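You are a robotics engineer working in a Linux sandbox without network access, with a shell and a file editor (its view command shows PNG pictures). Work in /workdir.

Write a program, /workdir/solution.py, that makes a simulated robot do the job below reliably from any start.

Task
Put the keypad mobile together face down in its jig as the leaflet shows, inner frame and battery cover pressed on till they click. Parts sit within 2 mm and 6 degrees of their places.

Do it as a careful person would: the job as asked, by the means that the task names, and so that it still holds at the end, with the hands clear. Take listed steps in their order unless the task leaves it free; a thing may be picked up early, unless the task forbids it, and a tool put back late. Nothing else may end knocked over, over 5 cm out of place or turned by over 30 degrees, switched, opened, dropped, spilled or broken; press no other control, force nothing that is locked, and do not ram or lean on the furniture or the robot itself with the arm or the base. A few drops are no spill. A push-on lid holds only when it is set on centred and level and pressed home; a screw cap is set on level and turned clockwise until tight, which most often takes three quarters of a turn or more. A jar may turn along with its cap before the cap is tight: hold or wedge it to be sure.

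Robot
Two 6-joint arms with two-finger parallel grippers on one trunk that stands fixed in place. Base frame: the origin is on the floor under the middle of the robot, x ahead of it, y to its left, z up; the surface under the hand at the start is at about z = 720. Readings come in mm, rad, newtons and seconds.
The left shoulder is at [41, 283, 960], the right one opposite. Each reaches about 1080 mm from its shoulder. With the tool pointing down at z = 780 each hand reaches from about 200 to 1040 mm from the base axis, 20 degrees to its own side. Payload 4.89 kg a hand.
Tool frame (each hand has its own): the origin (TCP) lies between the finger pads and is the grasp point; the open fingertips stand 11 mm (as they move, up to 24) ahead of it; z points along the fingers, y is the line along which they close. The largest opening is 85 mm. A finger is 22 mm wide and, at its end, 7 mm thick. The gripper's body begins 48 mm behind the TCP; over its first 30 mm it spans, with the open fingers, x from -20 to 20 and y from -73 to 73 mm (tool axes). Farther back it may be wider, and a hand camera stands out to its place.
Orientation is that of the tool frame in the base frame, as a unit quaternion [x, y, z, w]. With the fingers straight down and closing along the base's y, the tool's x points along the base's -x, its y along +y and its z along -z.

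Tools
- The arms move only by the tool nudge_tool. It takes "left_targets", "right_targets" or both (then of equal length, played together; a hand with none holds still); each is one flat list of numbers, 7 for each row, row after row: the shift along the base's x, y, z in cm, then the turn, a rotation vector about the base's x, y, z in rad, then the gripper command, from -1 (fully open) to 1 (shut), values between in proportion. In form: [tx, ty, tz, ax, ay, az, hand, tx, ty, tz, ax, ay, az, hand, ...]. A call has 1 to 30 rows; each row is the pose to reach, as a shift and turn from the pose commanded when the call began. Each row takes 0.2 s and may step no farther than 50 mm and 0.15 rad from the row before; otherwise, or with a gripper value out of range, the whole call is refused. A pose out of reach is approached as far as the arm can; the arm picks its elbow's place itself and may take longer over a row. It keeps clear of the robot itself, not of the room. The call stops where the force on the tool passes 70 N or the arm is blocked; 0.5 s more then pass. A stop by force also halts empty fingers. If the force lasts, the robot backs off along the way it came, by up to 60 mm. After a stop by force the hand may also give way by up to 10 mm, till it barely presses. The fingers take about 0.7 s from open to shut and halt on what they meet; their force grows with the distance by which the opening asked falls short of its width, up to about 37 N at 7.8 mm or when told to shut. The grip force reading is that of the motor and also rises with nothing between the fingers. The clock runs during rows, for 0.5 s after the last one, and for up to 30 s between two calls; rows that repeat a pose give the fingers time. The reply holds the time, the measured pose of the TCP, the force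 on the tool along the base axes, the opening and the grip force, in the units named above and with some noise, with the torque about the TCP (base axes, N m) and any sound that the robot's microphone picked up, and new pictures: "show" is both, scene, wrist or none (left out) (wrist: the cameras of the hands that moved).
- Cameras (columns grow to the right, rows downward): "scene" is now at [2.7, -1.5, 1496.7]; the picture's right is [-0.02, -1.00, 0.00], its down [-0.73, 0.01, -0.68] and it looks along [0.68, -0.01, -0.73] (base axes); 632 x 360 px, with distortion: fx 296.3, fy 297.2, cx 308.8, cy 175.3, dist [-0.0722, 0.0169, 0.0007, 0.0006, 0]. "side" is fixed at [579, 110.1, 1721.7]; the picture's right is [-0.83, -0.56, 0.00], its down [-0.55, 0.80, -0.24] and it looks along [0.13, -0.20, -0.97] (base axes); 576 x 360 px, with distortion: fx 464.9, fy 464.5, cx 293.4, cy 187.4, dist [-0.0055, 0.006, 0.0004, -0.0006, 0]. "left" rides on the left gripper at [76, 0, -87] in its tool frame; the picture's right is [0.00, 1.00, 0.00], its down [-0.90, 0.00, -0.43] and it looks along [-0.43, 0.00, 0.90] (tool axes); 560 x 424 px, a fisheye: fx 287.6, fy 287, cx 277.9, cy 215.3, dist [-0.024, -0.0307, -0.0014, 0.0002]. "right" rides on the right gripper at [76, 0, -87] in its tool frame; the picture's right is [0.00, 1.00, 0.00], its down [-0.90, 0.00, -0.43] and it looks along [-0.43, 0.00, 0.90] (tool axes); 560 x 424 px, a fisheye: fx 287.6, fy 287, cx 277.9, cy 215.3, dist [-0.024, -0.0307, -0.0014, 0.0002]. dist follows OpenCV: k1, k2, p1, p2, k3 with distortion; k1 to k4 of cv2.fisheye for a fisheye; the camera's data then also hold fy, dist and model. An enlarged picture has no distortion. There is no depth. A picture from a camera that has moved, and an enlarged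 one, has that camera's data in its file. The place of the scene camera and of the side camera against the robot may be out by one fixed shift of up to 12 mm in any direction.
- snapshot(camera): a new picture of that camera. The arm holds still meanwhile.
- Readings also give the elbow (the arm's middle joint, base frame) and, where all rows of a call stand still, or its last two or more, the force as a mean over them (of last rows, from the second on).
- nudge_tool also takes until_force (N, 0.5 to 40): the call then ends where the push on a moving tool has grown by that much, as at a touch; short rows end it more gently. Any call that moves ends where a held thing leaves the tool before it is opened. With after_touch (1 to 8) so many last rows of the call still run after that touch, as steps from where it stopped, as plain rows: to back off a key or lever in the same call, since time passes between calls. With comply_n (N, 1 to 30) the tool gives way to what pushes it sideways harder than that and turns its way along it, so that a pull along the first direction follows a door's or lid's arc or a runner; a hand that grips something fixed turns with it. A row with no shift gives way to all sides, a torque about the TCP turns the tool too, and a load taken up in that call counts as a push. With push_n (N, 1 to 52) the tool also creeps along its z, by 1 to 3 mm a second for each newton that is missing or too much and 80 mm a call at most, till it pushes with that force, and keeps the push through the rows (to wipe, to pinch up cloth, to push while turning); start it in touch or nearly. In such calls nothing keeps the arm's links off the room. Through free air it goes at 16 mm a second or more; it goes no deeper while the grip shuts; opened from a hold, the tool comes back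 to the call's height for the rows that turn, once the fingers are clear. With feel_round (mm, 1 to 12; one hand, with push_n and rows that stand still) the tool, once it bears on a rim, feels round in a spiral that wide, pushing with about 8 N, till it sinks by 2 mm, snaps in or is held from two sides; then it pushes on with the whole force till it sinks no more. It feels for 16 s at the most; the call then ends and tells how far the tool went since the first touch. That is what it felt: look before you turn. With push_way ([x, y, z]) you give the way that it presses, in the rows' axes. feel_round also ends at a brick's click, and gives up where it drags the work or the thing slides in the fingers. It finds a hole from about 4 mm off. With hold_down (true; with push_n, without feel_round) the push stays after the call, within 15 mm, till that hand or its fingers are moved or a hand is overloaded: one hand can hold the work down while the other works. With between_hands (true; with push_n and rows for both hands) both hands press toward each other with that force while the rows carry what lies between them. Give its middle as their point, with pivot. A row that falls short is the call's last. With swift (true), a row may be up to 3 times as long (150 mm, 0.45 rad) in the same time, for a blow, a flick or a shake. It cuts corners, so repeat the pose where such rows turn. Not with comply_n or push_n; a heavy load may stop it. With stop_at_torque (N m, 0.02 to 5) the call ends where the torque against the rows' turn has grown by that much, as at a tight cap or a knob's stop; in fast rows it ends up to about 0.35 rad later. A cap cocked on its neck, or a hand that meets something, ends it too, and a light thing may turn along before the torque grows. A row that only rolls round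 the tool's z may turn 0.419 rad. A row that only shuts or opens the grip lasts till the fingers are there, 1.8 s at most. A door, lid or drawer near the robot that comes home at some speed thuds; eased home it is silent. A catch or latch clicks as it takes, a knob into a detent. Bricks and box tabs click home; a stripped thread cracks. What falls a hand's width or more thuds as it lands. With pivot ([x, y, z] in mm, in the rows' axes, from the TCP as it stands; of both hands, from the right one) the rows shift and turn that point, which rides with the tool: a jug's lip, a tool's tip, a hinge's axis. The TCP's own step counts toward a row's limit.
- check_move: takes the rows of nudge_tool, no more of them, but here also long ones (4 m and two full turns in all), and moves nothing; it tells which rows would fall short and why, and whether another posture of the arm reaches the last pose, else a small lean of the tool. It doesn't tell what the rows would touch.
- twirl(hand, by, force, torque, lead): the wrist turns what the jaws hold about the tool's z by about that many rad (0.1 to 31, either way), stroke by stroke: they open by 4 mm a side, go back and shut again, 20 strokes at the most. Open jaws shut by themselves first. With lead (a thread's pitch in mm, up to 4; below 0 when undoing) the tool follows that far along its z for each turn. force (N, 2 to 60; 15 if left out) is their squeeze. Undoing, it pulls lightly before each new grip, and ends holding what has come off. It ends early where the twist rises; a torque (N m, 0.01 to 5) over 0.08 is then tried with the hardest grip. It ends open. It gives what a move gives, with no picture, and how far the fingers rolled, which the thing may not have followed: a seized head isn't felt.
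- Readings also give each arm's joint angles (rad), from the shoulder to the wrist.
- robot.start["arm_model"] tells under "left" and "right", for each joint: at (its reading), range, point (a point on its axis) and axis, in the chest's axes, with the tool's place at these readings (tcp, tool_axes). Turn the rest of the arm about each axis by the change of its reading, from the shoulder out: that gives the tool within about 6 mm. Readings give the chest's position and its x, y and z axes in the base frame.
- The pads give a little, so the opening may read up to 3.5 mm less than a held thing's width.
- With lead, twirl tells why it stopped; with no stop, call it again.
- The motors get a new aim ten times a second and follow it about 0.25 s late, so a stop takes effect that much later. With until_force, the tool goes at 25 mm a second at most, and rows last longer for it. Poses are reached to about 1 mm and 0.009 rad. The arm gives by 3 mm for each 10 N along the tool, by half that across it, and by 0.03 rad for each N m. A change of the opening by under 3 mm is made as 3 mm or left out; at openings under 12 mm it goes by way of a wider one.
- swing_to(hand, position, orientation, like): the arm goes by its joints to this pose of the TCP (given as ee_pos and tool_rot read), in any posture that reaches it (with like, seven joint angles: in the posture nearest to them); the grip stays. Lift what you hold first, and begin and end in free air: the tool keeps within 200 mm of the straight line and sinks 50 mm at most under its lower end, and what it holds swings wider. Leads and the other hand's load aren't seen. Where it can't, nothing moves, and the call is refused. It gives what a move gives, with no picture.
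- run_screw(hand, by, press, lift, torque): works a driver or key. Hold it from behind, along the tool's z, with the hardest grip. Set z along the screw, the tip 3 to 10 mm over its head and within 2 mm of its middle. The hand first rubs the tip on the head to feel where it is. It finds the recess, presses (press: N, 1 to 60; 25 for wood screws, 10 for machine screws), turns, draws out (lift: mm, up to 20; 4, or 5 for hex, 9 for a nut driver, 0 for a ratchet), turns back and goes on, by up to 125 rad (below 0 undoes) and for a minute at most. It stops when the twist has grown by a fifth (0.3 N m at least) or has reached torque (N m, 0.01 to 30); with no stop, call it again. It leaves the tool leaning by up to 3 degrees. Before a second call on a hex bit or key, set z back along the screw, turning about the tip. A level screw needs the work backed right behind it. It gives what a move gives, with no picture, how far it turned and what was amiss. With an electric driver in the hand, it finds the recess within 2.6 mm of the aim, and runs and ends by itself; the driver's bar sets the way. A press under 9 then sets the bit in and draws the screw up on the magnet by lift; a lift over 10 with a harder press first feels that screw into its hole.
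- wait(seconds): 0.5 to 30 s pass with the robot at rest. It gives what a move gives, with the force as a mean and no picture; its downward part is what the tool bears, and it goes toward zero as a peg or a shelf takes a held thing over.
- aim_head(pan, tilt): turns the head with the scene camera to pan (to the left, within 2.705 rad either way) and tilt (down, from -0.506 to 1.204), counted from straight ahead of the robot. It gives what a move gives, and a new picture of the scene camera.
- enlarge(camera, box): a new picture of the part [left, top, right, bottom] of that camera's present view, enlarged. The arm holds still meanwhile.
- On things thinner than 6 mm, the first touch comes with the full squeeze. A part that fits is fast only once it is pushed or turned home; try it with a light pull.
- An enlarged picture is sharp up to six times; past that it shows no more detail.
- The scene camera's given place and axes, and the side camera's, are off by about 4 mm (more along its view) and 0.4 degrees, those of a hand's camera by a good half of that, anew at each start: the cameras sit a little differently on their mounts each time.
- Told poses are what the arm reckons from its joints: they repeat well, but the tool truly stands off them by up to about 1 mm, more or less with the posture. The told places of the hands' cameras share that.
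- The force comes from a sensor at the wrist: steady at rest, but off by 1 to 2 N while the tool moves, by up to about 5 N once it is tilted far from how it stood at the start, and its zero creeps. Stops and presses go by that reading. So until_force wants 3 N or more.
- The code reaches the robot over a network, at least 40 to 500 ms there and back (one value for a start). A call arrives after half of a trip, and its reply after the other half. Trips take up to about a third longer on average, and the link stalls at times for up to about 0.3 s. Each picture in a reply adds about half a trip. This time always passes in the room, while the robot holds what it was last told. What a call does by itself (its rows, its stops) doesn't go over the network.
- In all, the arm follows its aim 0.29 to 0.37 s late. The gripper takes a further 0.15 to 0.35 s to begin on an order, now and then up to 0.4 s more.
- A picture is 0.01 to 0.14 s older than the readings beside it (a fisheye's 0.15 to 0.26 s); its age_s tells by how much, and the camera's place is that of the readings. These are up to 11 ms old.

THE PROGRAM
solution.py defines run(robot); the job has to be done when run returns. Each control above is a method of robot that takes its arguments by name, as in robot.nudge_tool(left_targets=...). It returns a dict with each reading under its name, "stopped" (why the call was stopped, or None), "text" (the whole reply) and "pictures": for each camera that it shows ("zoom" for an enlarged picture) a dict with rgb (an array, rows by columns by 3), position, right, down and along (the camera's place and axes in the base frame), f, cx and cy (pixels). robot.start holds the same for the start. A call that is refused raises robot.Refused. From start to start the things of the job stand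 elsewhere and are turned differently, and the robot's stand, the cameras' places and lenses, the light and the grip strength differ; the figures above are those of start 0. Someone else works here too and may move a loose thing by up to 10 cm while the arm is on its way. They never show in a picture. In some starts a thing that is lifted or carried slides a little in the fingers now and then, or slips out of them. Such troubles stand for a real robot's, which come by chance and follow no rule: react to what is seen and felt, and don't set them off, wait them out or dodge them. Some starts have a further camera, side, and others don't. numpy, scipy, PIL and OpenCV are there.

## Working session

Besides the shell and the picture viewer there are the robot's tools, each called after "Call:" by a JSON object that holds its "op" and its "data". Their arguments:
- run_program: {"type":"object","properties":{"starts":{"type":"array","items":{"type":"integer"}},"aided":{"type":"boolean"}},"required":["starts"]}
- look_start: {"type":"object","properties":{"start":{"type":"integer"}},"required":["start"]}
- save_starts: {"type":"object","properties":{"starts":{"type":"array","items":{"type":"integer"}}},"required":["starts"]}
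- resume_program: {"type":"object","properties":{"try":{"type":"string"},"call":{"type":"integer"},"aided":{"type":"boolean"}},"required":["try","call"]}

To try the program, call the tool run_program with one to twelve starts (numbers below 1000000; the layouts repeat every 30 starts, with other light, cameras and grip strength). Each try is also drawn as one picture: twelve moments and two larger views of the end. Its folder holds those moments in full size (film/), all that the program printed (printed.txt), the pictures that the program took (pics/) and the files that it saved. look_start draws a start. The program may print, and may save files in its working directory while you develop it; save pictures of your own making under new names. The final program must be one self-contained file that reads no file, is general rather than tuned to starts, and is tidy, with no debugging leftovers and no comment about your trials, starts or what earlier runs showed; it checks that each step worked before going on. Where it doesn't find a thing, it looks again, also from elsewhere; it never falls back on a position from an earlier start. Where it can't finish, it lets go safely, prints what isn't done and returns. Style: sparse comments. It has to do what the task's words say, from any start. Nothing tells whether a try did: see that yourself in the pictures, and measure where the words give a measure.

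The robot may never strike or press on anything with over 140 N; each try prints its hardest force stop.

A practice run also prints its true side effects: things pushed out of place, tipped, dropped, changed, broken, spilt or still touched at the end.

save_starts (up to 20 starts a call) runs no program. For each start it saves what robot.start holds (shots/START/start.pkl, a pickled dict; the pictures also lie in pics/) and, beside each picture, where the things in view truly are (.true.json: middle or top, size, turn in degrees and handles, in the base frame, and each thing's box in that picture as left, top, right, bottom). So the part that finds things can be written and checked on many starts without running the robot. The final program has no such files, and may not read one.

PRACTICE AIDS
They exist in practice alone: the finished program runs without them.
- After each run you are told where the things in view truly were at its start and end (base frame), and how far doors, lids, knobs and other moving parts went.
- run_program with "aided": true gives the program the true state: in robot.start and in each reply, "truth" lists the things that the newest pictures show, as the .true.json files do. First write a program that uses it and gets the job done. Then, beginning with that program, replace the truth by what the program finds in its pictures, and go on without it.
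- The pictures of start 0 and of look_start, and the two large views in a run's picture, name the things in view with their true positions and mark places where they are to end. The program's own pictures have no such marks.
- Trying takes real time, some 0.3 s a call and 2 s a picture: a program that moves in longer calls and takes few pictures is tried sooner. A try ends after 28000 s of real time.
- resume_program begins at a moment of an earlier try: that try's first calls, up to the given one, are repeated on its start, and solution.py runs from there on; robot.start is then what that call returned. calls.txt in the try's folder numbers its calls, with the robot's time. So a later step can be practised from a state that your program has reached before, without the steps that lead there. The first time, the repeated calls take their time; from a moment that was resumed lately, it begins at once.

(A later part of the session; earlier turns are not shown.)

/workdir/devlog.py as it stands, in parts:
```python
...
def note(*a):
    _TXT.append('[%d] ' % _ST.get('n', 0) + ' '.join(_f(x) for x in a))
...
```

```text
truly, at the end (base frame, mm): blue front shell middle [890.0, -80.0, 741.0], turned -90.0 degrees; red earpiece middle [890.0, -27.0, 740.0], turned 90.0 degrees; silver charging socket middle [889.0, -135.0, 740.0], turned -91.0 degrees; white display middle [890.0, -56.0, 740.0], turned -90.0 degrees; grey keypad middle [890.0, -103.0, 740.0], turned -90.0 degrees; green main board middle [890.0, -80.0, 745.0], turned -90.0 degrees; yellow torch lamp middle [890.0, -26.0, 751.0], turned 90.0 degrees; black phone camera middle [890.0, -41.0, 751.0], turned 0.0 degrees; gold vibration motor middle [890.0, -77.0, 751.0], turned 148.0 degrees; orange ringer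 middle [890.0, -59.0, 751.0], turned 90.0 degrees; keypad mobile battery middle [889.0, -112.0, 751.0], turned -90.0 degrees; grey inner frame middle [890.0, -80.0, 745.0], turned -90.0 degrees; blue battery cover middle [890.0, -80.0, 752.0], turned -90.0 degrees; brown mailer front wall middle [686.0, 510.0, 721.0], turned to 0.0 degrees (shut 90.0, open 0.0); brown mailer left front ear middle [687.0, 630.0, 721.0], turned to -0.0 degrees (shut 90.0, open 0.0); brown mailer right front ear middle [687.0, 390.0, 721.0], turned to -0.0 degrees (shut 90.0, open 0.0)
truly, parts that move: brown mailer right front ear turns from 90 (shut) to 0 (open) degrees: -0 at the start, -0 to -0 on the way, -0 at the end; brown mailer right inner wall turns from 90 (shut) to 0 (open) degrees: 0 at the start, 0 to 0 on the way, 0 at the end; brown mailer right wall top turns from 90 (shut) to 0 (open) degrees: 0 at the start, 0 to 0 on the way, 0 at the end; brown mailer front wall turns from 90 (shut) to 0 (open) degrees: 0 at the start, 0 to 0 on the way, 0 at the end; brown mailer left front ear turns from 90 (shut) to 0 (open) degrees: -0 at the start, -0 to -0 on the way, -0 at the end
Trying again, as the fingers are held up beside the charging socket.
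Trying again, as the fingers are held up beside the charging socket.
Trying again, as the fingers are held up beside the charging socket.
Trying again, as the inner frame slipped out of the fingers.
The mobile is assembled.

start 122: the program ran to its end; ended at 2085 s after 1045 calls; force stops 0; side effects: none; picture: runs/066_start122/film.png
truly, at the start (base frame, mm): blue front shell middle [747.0, -59.0, 725.0], turned 31.0 degrees; red earpiece middle [942.0, 190.0, 722.0], turned -142.0 degrees; silver charging socket middle [645.0, 174.0, 722.0], turned -68.0 degrees; white display middle [818.0, 121.0, 722.0], turned 126.0 degrees; grey keypad middle [943.0, 329.0, 723.0], turned -33.0 degrees; green main board middle [1010.0, 84.0, 730.0], turned -95.0 degrees; yellow torch lamp middle [830.0, 243.0, 723.0], turned 52.0 degrees; black phone camera middle [713.0, 24.0, 723.0], turned -6.0 degrees; gold vibration motor middle [766.0, 219.0, 723.0], turned 23.0 degrees; orange ringer middle [990.0, 176.0, 723.0], turned -100.0 degrees; keypad mobile battery middle [733.0, 96.0, 723.0], turned -71.0 degrees; grey inner frame middle [771.0, 341.0, 725.0], turned -88.0 degrees; blue battery cover middle [636.0, 272.0, 724.0], turned -85.0 degrees; return label middle [923.0, 455.0, 795.0], turned -90.0 degrees; brown mailer right inner wall middle [772.0, 517.0, 721.0], turned to 0.0 degrees (shut 90.0, open 0.0); brown mailer right wall top middle [772.0, 549.0, 721.0], turned to 0.0 degrees (shut 90.0, open 0.0)
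truly, at the end (base frame, mm): blue front shell middle [891.0, 119.0, 741.0], turned -90.0 degrees; red earpiece middle [890.0, 173.0, 740.0], turned -90.0 degrees; silver charging socket middle [890.0, 64.0, 740.0], turned -90.0 degrees; white display middle [891.0, 145.0, 740.0], turned -90.0 degrees; grey keypad middle [890.0, 97.0, 740.0], turned -90.0 degrees; green main board middle [891.0, 119.0, 745.0], turned -90.0 degrees; yellow torch lamp middle [891.0, 174.0, 751.0], turned 90.0 degrees; black phone camera middle [891.0, 159.0, 751.0], turned 90.0 degrees; gold vibration motor middle [891.0, 123.0, 751.0], turned 114.0 degrees; orange ringer middle [891.0, 141.0, 751.0], turned -90.0 degrees; keypad mobile battery middle [890.0, 87.0, 751.0], turned -90.0 degrees; grey inner frame middle [891.0, 119.0, 745.0], turned -90.0 degrees; blue battery cover middle [891.0, 119.0, 752.0], turned -90.0 degrees; brown mailer right front ear middle [687.0, 590.0, 721.0], turned to -0.0 degrees (shut 90.0, open 0.0)
truly, parts that move: brown mailer right inner wall turns from 90 (shut) to 0 (open) degrees: 0 at the start, 0 to 0 on the way, 0 at the end; brown mailer right wall top turns from 90 (shut) to 0 (open) degrees: 0 at the start, 0 to 0 on the way, 0 at the end; brown mailer right front ear turns from 90 (shut) to 0 (open) degrees: -0 at the start, -0 to -0 on the way, -0 at the end
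Trying again, as the main board slipped out of the fingers.
Trying again, as the fingers missed the main board.
Trying again, as the fingers missed the main board.
Trying again, as the fingers missed the main board.
Trying again, as the fingers missed the main board.
Trying again, as the fingers missed the main board.
Trying again, as the fingers missed the main board.
Trying again, as the fingers missed the main board.
Trying again, as the main board is not seen between the fingers.
Trying again, as the fingers missed the main board.
Trying again, as the fingers missed the main board.
Trying again, as the fingers missed the main board.
Trying again, as the main board is not seen between the fingers.
Trying again, as the fingers missed the main board.
The mobile is assembled.

start 125: the program ran to its end; ended at 1617 s after 771 calls; force stops 0; side effects: none; picture: runs/066_start125/film.png
truly, at the start (base frame, mm): blue front shell middle [752.0, -8.0, 725.0], turned -93.0 degrees; red earpiece middle [610.0, -65.0, 722.0], turned 10.0 degrees; silver charging socket middle [624.0, 133.0, 722.0], turned -29.0 degrees; white display middle [586.0, -2.0, 722.0], turned -75.0 degrees; grey keypad middle [916.0, 96.0, 723.0], turned -156.0 degrees; green main board middle [935.0, -23.0, 730.0], turned -68.0 degrees; yellow torch lamp middle [880.0, -187.0, 723.0], turned 54.0 degrees; black phone camera middle [844.0, -224.0, 723.0], turned -79.0 degrees; gold vibration motor middle [994.0, -118.0, 723.0], turned 80.0 degrees; orange ringer middle [632.0, -123.0, 723.0], turned 177.0 degrees; keypad mobile battery middle [815.0, -338.0, 723.0], turned 37.0 degrees; grey inner frame middle [686.0, -258.0, 725.0], turned 34.0 degrees; blue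 battery cover middle [675.0, 90.0, 724.0], turned -90.0 degrees; brown mailer right front ear middle [637.0, 390.0, 721.0], turned to -0.0 degrees (shut 90.0, open 0.0); brown mailer right inner wall middle [722.0, 317.0, 721.0], turned to 0.0 degrees (shut 90.0, open 0.0); brown mailer right wall top middle [722.0, 349.0, 721.0], turned to 0.0 degrees (shut 90.0, open 0.0)
truly, at the end (base frame, mm): blue front shell middle [840.0, -80.0, 741.0], turned -90.0 degrees; red earpiece middle [840.0, -26.0, 740.0], turned 90.0 degrees; silver charging socket middle [840.0, -135.0, 740.0], turned -90.0 degrees; white display middle [840.0, -55.0, 740.0], turned -90.0 degrees; grey keypad middle [840.0, -103.0, 740.0], turned -90.0 degrees; green main board middle [840.0, -80.0, 745.0], turned -90.0 degrees; yellow torch lamp middle [840.0, -26.0, 751.0], turned 90.0 degrees; black phone camera middle [840.0, -41.0, 751.0], turned 0.0 degrees; gold vibration motor middle [840.0, -77.0, 751.0], turned 169.0 degrees; orange ringer middle [840.0, -59.0, 751.0], turned -90.0 degrees; keypad mobile battery middle [840.0, -112.0, 751.0], turned -90.0 degrees; grey inner frame middle [840.0, -80.0, 745.0], turned -90.0 degrees; blue battery cover middle [840.0, -80.0, 752.0], turned -90.0 degrees; brown mailer front wall middle [636.0, 510.0, 721.0], turned to 0.0 degrees (shut 90.0, open 0.0); brown mailer left front ear middle [637.0, 630.0, 721.0], turned to -0.0 degrees (shut 90.0, open 0.0); brown mailer right front ear middle [637.0, 390.0, 721.0], turned to -0.0 degrees (shut 90.0, open 0.0)
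truly, parts that move: brown mailer right front ear turns from 90 (shut) to 0 (open) degrees: -0 at the start, -0 to -0 on the way, -0 at the end; brown mailer right inner wall turns from 90 (shut) to 0 (open) degrees: 0 at the start, 0 to 0 on the way, 0 at the end; brown mailer right wall top turns from 90 (shut) to 0 (open) degrees: 0 at the start, 0 to 0 on the way, 0 at the end; brown mailer front wall turns from 90 (shut) to 0 (open) degrees: 0 at the start, 0 to 0 on the way, 0 at the end; brown mailer left front ear turns from 90 (shut) to 0 (open) degrees: -0 at the start, -0 to -0 on the way, -0 at the end
Trying again, as the front shell slipped out of the fingers.
Trying again, as the main board slipped out of the fingers.
Trying again, as the fingers missed the main board.
Trying again, as the main board slipped out of the fingers.
The mobile is assembled.

start 128: the program ran to its end; ended at 1141 s after 594 calls; force stops 0; side effects: none; picture: runs/066_start128/film.png
truly, at the start (base frame, mm): blue front shell middle [761.0, 57.0, 725.0], turned -90.0 degrees; red earpiece middle [921.0, -201.0, 722.0], turned -23.0 degrees; silver charging socket middle [678.0, -87.0, 722.0], turned -79.0 degrees; white display middle [967.0, 168.0, 722.0], turned -176.0 degrees; grey keypad middle [889.0, 154.0, 723.0], turned 95.0 degrees; green main board middle [935.0, -10.0, 730.0], turned -90.0 degrees; yellow torch lamp middle [736.0, -49.0, 723.0], turned -1.0 degrees; black phone camera middle [775.0, -39.0, 723.0], turned -137.0 degrees; gold vibration motor middle [698.0, -41.0, 723.0], turned 41.0 degrees; orange ringer middle [853.0, -182.0, 723.0], turned 103.0 degrees; keypad mobile battery middle [981.0, 84.0, 723.0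], turned 173.0 degrees; grey inner frame middle [655.0, -169.0, 725.0], turned -178.0 degrees; blue battery cover middle [668.0, 224.0, 724.0], turned 167.0 degrees; brown mailer right inner wall middle [722.0, 367.0, 721.0], turned to 0.0 degrees (shut 90.0, open 0.0); brown mailer right front ear middle [637.0, 440.0, 721.0], turned to -0.0 degrees (shut 90.0, open 0.0); brown mailer right wall top middle [722.0, 399.0, 721.0], turned to 0.0 degrees (shut 90.0, open 0.0)
truly, at the end (base frame, mm): blue front shell middle [840.0, -30.0, 741.0], turned -90.0 degrees; red earpiece middle [840.0, 24.0, 740.0], turned 90.0 degrees; silver charging socket middle [840.0, -86.0, 740.0], turned -90.0 degrees; white display middle [840.0, -5.0, 740.0], turned -90.0 degrees; grey keypad middle [840.0, -53.0, 740.0], turned -90.0 degrees; green main board middle [840.0, -30.0, 745.0], turned -90.0 degrees; yellow torch lamp middle [840.0, 24.0, 751.0], turned 90.0 degrees; black phone camera middle [840.0, 9.0, 751.0], turned -90.0 degrees; gold vibration motor middle [840.0, -27.0, 751.0], turned 130.0 degrees; orange ringer middle [840.0, -8.0, 751.0], turned -89.0 degrees; keypad mobile battery middle [840.0, -62.0, 751.0], turned -90.0 degrees; grey inner frame middle [840.0, -30.0, 745.0], turned -90.0 degrees; blue battery cover middle [840.0, -30.0, 752.0], turned -90.0 degrees; brown mailer front wall middle [636.0, 560.0, 721.0], turned to 0.0 degrees (shut 90.0, open 0.0); brown mailer right front ear middle [637.0, 440.0, 721.0], turned to -0.0 degrees (shut 90.0, open 0.0); brown mailer left front ear middle [637.0, 680.0, 721.0], turned to -0.0 degrees (shut 90.0, open 0.0)
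truly, parts that move: brown mailer right inner wall turns from 90 (shut) to 0 (open) degrees: 0 at the start, 0 to 0 on the way, 0 at the end; brown mailer right front ear turns from 90 (shut) to 0 (open) degrees: -0 at the start, -0 to -0 on the way, -0 at the end; brown mailer right wall top turns from 90 (shut) to 0 (open) degrees: 0 at the start, 0 to 0 on the way, 0 at the end; brown mailer front wall turns from 90 (shut) to 0 (open) degrees: 0 at the start, 0 to 0 on the way, 0 at the end; brown mailer left front ear turns from 90 (shut) to 0 (open) degrees: -0 at the start, -0 to -0 on the way, -0 at the end; brown mailer right outer wall turns from 90 (shut) to 0 (open) degrees: -0 at the start, -0 to -0 on the way, -0 at the end
The mobile is assembled.

start 136: the program ran to its end; ended at 1010 s after 520 calls; force stops 0; side effects: none; picture: runs/066_start136/film.png
truly, at the start (base frame, mm): blue front shell middle [507.0, 76.0, 725.0], turned -96.0 degrees; red earpiece middle [576.0, 90.0, 722.0], turned -118.0 degrees; silver charging socket middle [565.0, -3.0, 722.0], turned -146.0 degrees; white display middle [809.0, 89.0, 722.0], turned 146.0 degrees; grey keypad middle [747.0, 267.0, 723.0], turned 127.0 degrees; green main board middle [823.0, 234.0, 730.0], turned -82.0 degrees; yellow torch lamp middle [887.0, 139.0, 723.0], turned -44.0 degrees; black phone camera middle [655.0, 271.0, 723.0], turned 133.0 degrees; gold vibration motor middle [660.0, 46.0, 723.0], turned 173.0 degrees; orange ringer middle [777.0, -5.0, 723.0], turned -29.0 degrees; keypad mobile battery middle [771.0, -75.0, 723.0], turned -7.0 degrees; grey inner frame middle [608.0, -73.0, 725.0], turned 16.0 degrees; blue battery cover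 middle [657.0, 369.0, 724.0], turned 150.0 degrees; return label middle [773.0, 455.0, 795.0], turned -90.0 degrees; brown mailer right inner wall middle [622.0, 517.0, 721.0], turned to 0.0 degrees (shut 90.0, open 0.0); brown mailer right wall top middle [622.0, 549.0, 721.0], turned to 0.0 degrees (shut 90.0, open 0.0)
truly, at the end (base frame, mm): blue front shell middle [740.0, 120.0, 741.0], turned -90.0 degrees; red earpiece middle [740.0, 174.0, 740.0], turned -90.0 degrees; silver charging socket middle [739.0, 65.0, 740.0], turned 90.0 degrees; white display middle [740.0, 145.0, 740.0], turned -90.0 degrees; grey keypad middle [739.0, 97.0, 740.0], turned -90.0 degrees; green main board middle [740.0, 120.0, 745.0], turned -90.0 degrees; yellow torch lamp middle [740.0, 175.0, 751.0], turned 90.0 degrees; black phone camera middle [740.0, 160.0, 751.0], turned 90.0 degrees; gold vibration motor middle [740.0, 124.0, 751.0], turned -98.0 degrees; orange ringer middle [739.0, 142.0, 751.0], turned 90.0 degrees; keypad mobile battery middle [739.0, 88.0, 751.0], turned -90.0 degrees; grey inner frame middle [740.0, 120.0, 745.0], turned -90.0 degrees; blue battery cover middle [740.0, 120.0, 752.0], turned -90.0 degrees; brown mailer right front ear middle [537.0, 590.0, 721.0], turned to -0.0 degrees (shut 90.0, open 0.0); brown mailer right inner wall middle [622.0, 517.0, 721.0], turned to 0.0 degrees (shut 90.0, open 0.0); brown mailer right wall top middle [622.0, 549.0, 721.0], turned to 0.0 degrees (shut 90.0, open 0.0)
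truly, parts that move: brown mailer right inner wall turns from 90 (shut) to 0 (open) degrees: 0 at the start, 0 to 0 on the way, 0 at the end; brown mailer right wall top turns from 90 (shut) to 0 (open) degrees: 0 at the start, 0 to 0 on the way, 0 at the end; brown mailer right front ear turns from 90 (shut) to 0 (open) degrees: -0 at the start, -0 to -0 on the way, -0 at the end
The mobile is assembled.

start 138: the program ran to its end; ended at 1274 s after 563 calls; force stops 0; side effects: none; picture: runs/066_start138/film.png
truly, at the start (base frame, mm): blue front shell middle [759.0, -128.0, 725.0], turned -95.0 degrees; red earpiece middle [659.0, 133.0, 722.0], turned 42.0 degrees; silver charging socket middle [889.0, 56.0, 722.0], turned 90.0 degrees; white display middle [935.0, 273.0, 722.0], turned -100.0 degrees; grey keypad middle [785.0, 212.0, 723.0], turned -59.0 degrees; green main board middle [973.0, 84.0, 730.0], turned -92.0 degrees; yellow torch lamp middle [750.0, 25.0, 723.0], turned -44.0 degrees; black phone camera middle [816.0, -80.0, 723.0], turned 163.0 degrees; gold vibration motor middle [744.0, 150.0, 723.0], turned -126.0 degrees; orange ringer middle [974.0, -47.0, 723.0], turned 119.0 degrees; keypad mobile battery middle [908.0, -68.0, 723.0], turned 149.0 degrees; grey inner frame middle [634.0, 18.0, 725.0], turned -73.0 degrees; blue battery cover middle [638.0, 313.0, 724.0], turned -110.0 degrees; return label middle [873.0, 405.0, 795.0], turned -90.0 degrees; brown mailer right inner wall middle [722.0, 467.0, 721.0], turned to 0.0 degrees (shut 90.0, open 0.0); brown mailer right wall top middle [722.0, 499.0, 721.0], turned to 0.0 degrees (shut 90.0, open 0.0)
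truly, at the end (base frame, mm): blue front shell middle [840.0, 69.0, 741.0], turned -90.0 degrees; red earpiece middle [840.0, 123.0, 740.0], turned 90.0 degrees; silver charging socket middle [839.0, 15.0, 740.0], turned 90.0 degrees; white display middle [839.0, 94.0, 740.0], turned -90.0 degrees; grey keypad middle [840.0, 47.0, 740.0], turned -90.0 degrees; green main board middle [840.0, 70.0, 745.0], turned -90.0 degrees; yellow torch lamp middle [840.0, 124.0, 751.0], turned 90.0 degrees; black phone camera middle [840.0, 109.0, 751.0], turned -90.0 degrees; gold vibration motor middle [840.0, 73.0, 751.0], turned -33.0 degrees; orange ringer middle [839.0, 91.0, 751.0], turned -90.0 degrees; keypad mobile battery middle [840.0, 38.0, 751.0], turned -90.0 degrees; grey inner frame middle [840.0, 69.0, 745.0], turned -90.0 degrees; blue battery cover middle [840.0, 69.0, 752.0], turned -90.0 degrees; brown mailer right front ear middle [637.0, 540.0, 721.0], turned to -0.0 degrees (shut 90.0, open 0.0); brown mailer front wall middle [636.0, 660.0, 721.0], turned to 0.0 degrees (shut 90.0, open 0.0); brown mailer right outer wall middle [722.0, 532.0, 721.0], turned to -0.0 degrees (shut 90.0, open 0.0)
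truly, parts that move: brown mailer right inner wall turns from 90 (shut) to 0 (open) degrees: 0 at the start, 0 to 0 on the way, 0 at the end; brown mailer right wall top turns from 90 (shut) to 0 (open) degrees: 0 at the start, 0 to 0 on the way, 0 at the end; brown mailer right front ear turns from 90 (shut) to 0 (open) degrees: -0 at the start, -0 to -0 on the way, -0 at the end; brown mailer front wall turns from 90 (shut) to 0 (open) degrees: 0 at the start, 0 to 0 on the way, 0 at the end; brown mailer right outer wall turns from 90 (shut) to 0 (open) degrees: -0 at the start, -0 to -0 on the way, -0 at the end
The mobile is assembled.
```

```bash
cd /workdir; cmp solution.py runs/066_start107/solution.py && echo "solution.py is the file that ran"; grep -c "note(\|open(\|pickle\|truth" solution.py
for d in runs/066_start*; do echo "$(basename $d) slipped=$(grep -c 'slipped out' $d/printed.txt) slid=$(grep -c 'has slid' $d/printed.txt) missed=$(grep -c 'missed' $d/printed.txt) heldup=$(grep -c 'held up' $d/printed.txt) moved=$(grep -c 'not where' $d/printed.txt) | $(tail -1 $d/printed.txt)"; done
python3 - <<'E'
import glob, cv2, numpy as np
fs = sorted(glob.glob('/workdir/runs/066_start107/pics/*_zoom.png'), key=lambda f: int(f.split('/')[-1].split('_')[0]))
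print(len(fs))
ims = []
for k, f in enumerate(fs):
    im = cv2.imread(f); s = 150 / max(im.shape[:2]); im = cv2.resize(im, None, fx=s, fy=s, interpolation=cv2.INTER_AREA)
    t = np.zeros((150, 150, 3), np.uint8); t[:im.shape[0], :im.shape[1]] = im[:150, :150]
    cv2.putText(t, f.split('/')[-1].split('_')[0], (2, 13), 0, 0.45, (0, 255, 255), 1, cv2.LINE_AA); ims.append(t)
ims += [np.zeros((150, 150, 3), np.uint8)] * (-len(ims) % 11)
cv2.imwrite('/workdir/tmp/sheet107.png', np.vstack([np.hstack(ims[i:i + 11]) for i in range(0, len(ims), 11)]))
E
```

```text
solution.py is the file that ran
0
066_start101 slipped=1 slid=0 missed=0 heldup=5 moved=0 | The mobile is assembled.
066_start104 slipped=1 slid=2 missed=0 heldup=0 moved=0 | The mobile is assembled.
066_start107 slipped=0 slid=0 missed=1 heldup=0 moved=1 | The mobile is assembled.
066_start110 slipped=0 slid=0 missed=0 heldup=0 moved=0 | The mobile is assembled.
066_start113 slipped=0 slid=0 missed=1 heldup=0 moved=1 | The mobile is assembled.
066_start116 slipped=3 slid=0 missed=4 heldup=0 moved=0 | The mobile is assembled.
066_start119 slipped=1 slid=0 missed=0 heldup=3 moved=0 | The mobile is assembled.
066_start122 slipped=1 slid=0 missed=11 heldup=0 moved=0 | The mobile is assembled.
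066_start125 slipped=3 slid=0 missed=1 heldup=0 moved=0 | The mobile is assembled.
066_start128 slipped=0 slid=0 missed=0 heldup=0 moved=0 | The mobile is assembled.
066_start136 slipped=0 slid=0 missed=0 heldup=0 moved=0 | The mobile is assembled.
066_start138 slipped=0 slid=0 missed=0 heldup=0 moved=0 | The mobile is assembled.
112
```

View /workdir/tmp/sheet107.png

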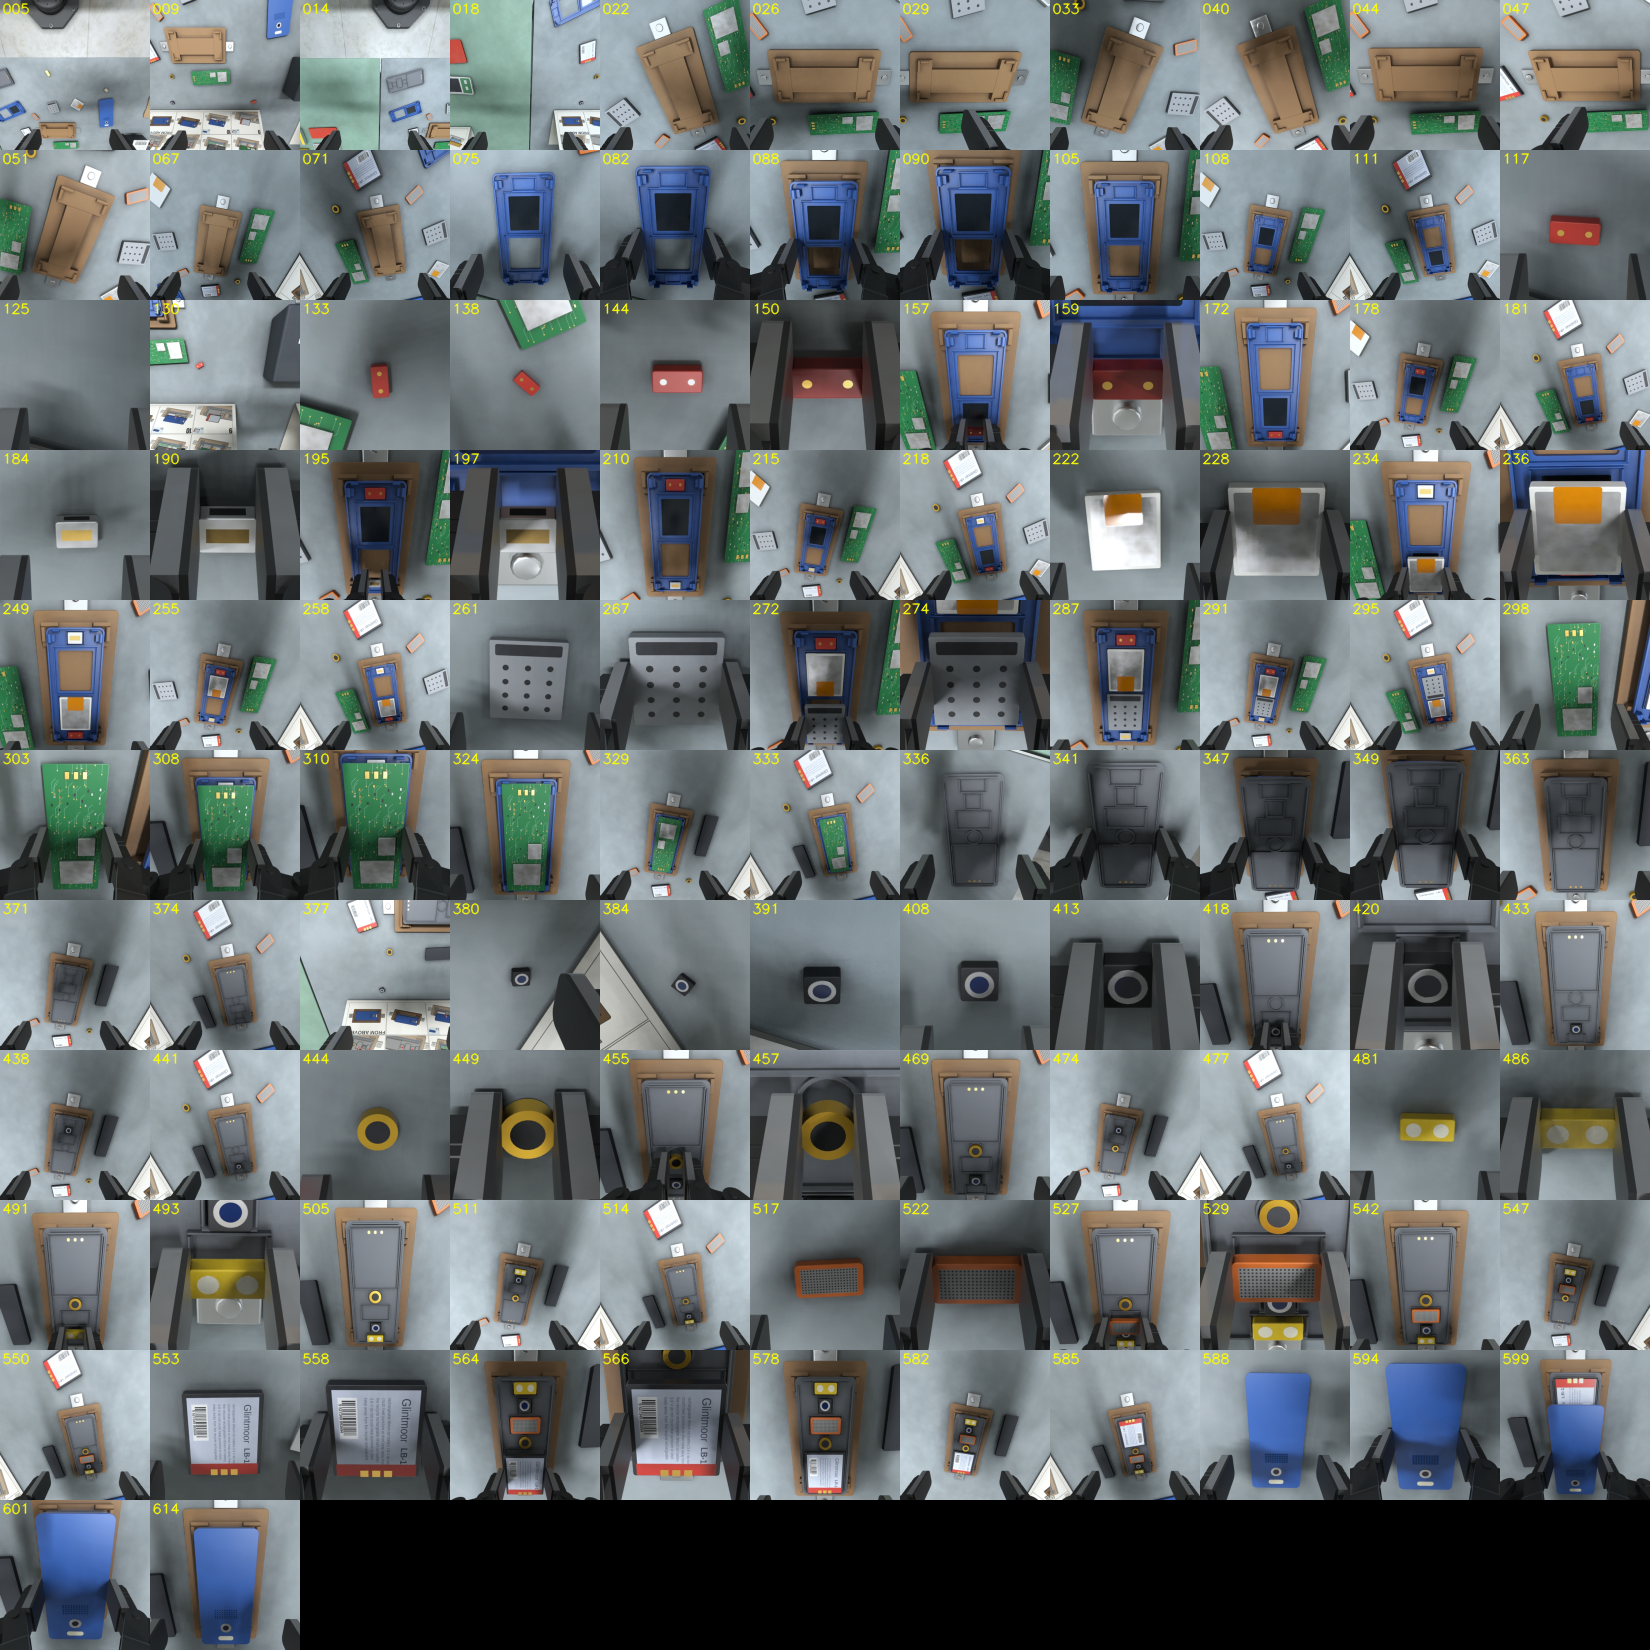

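View /workdir/runs/066_start107/film.png

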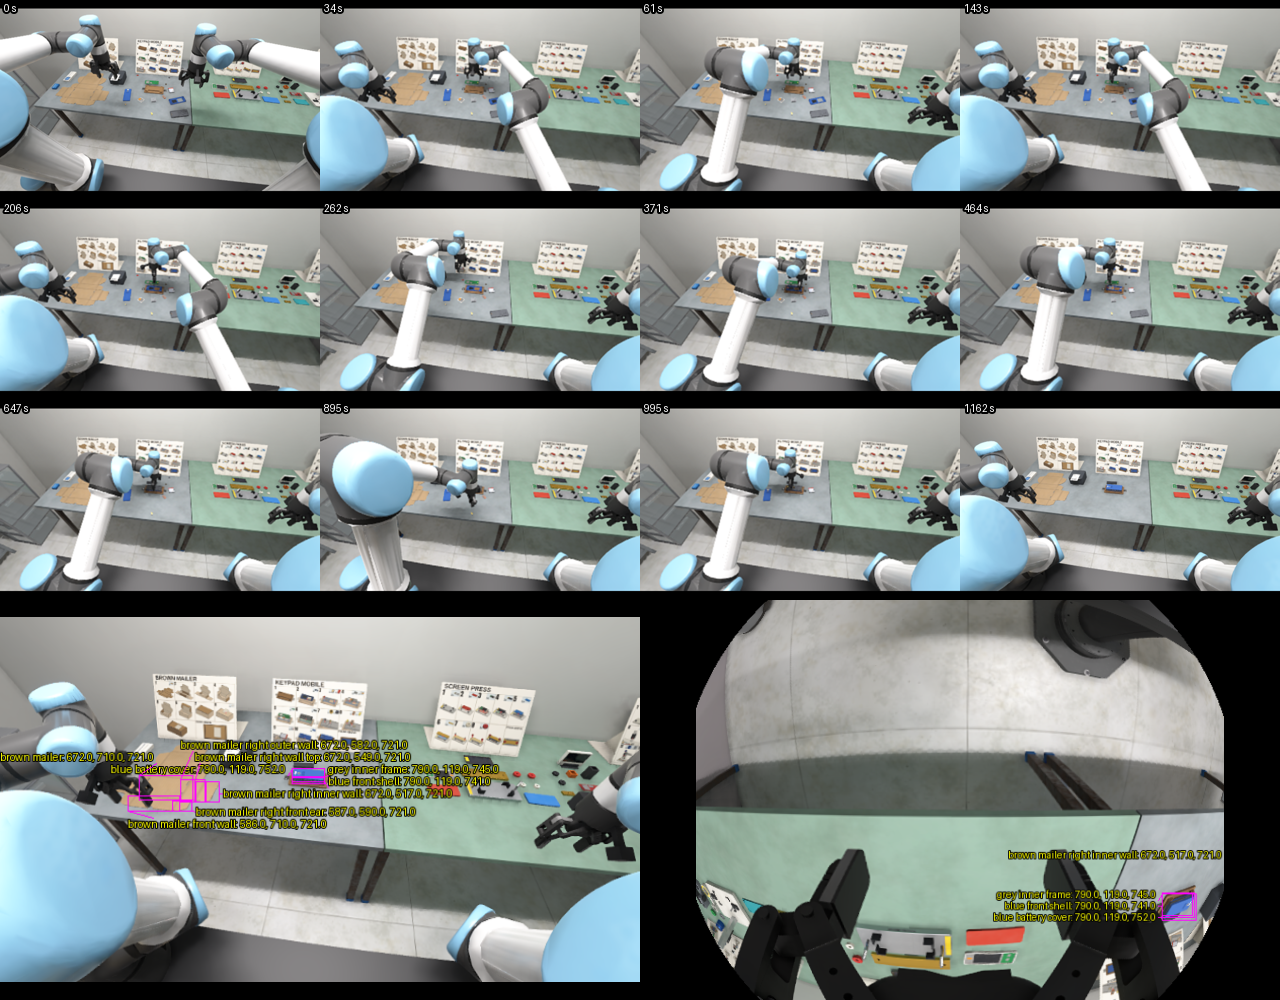

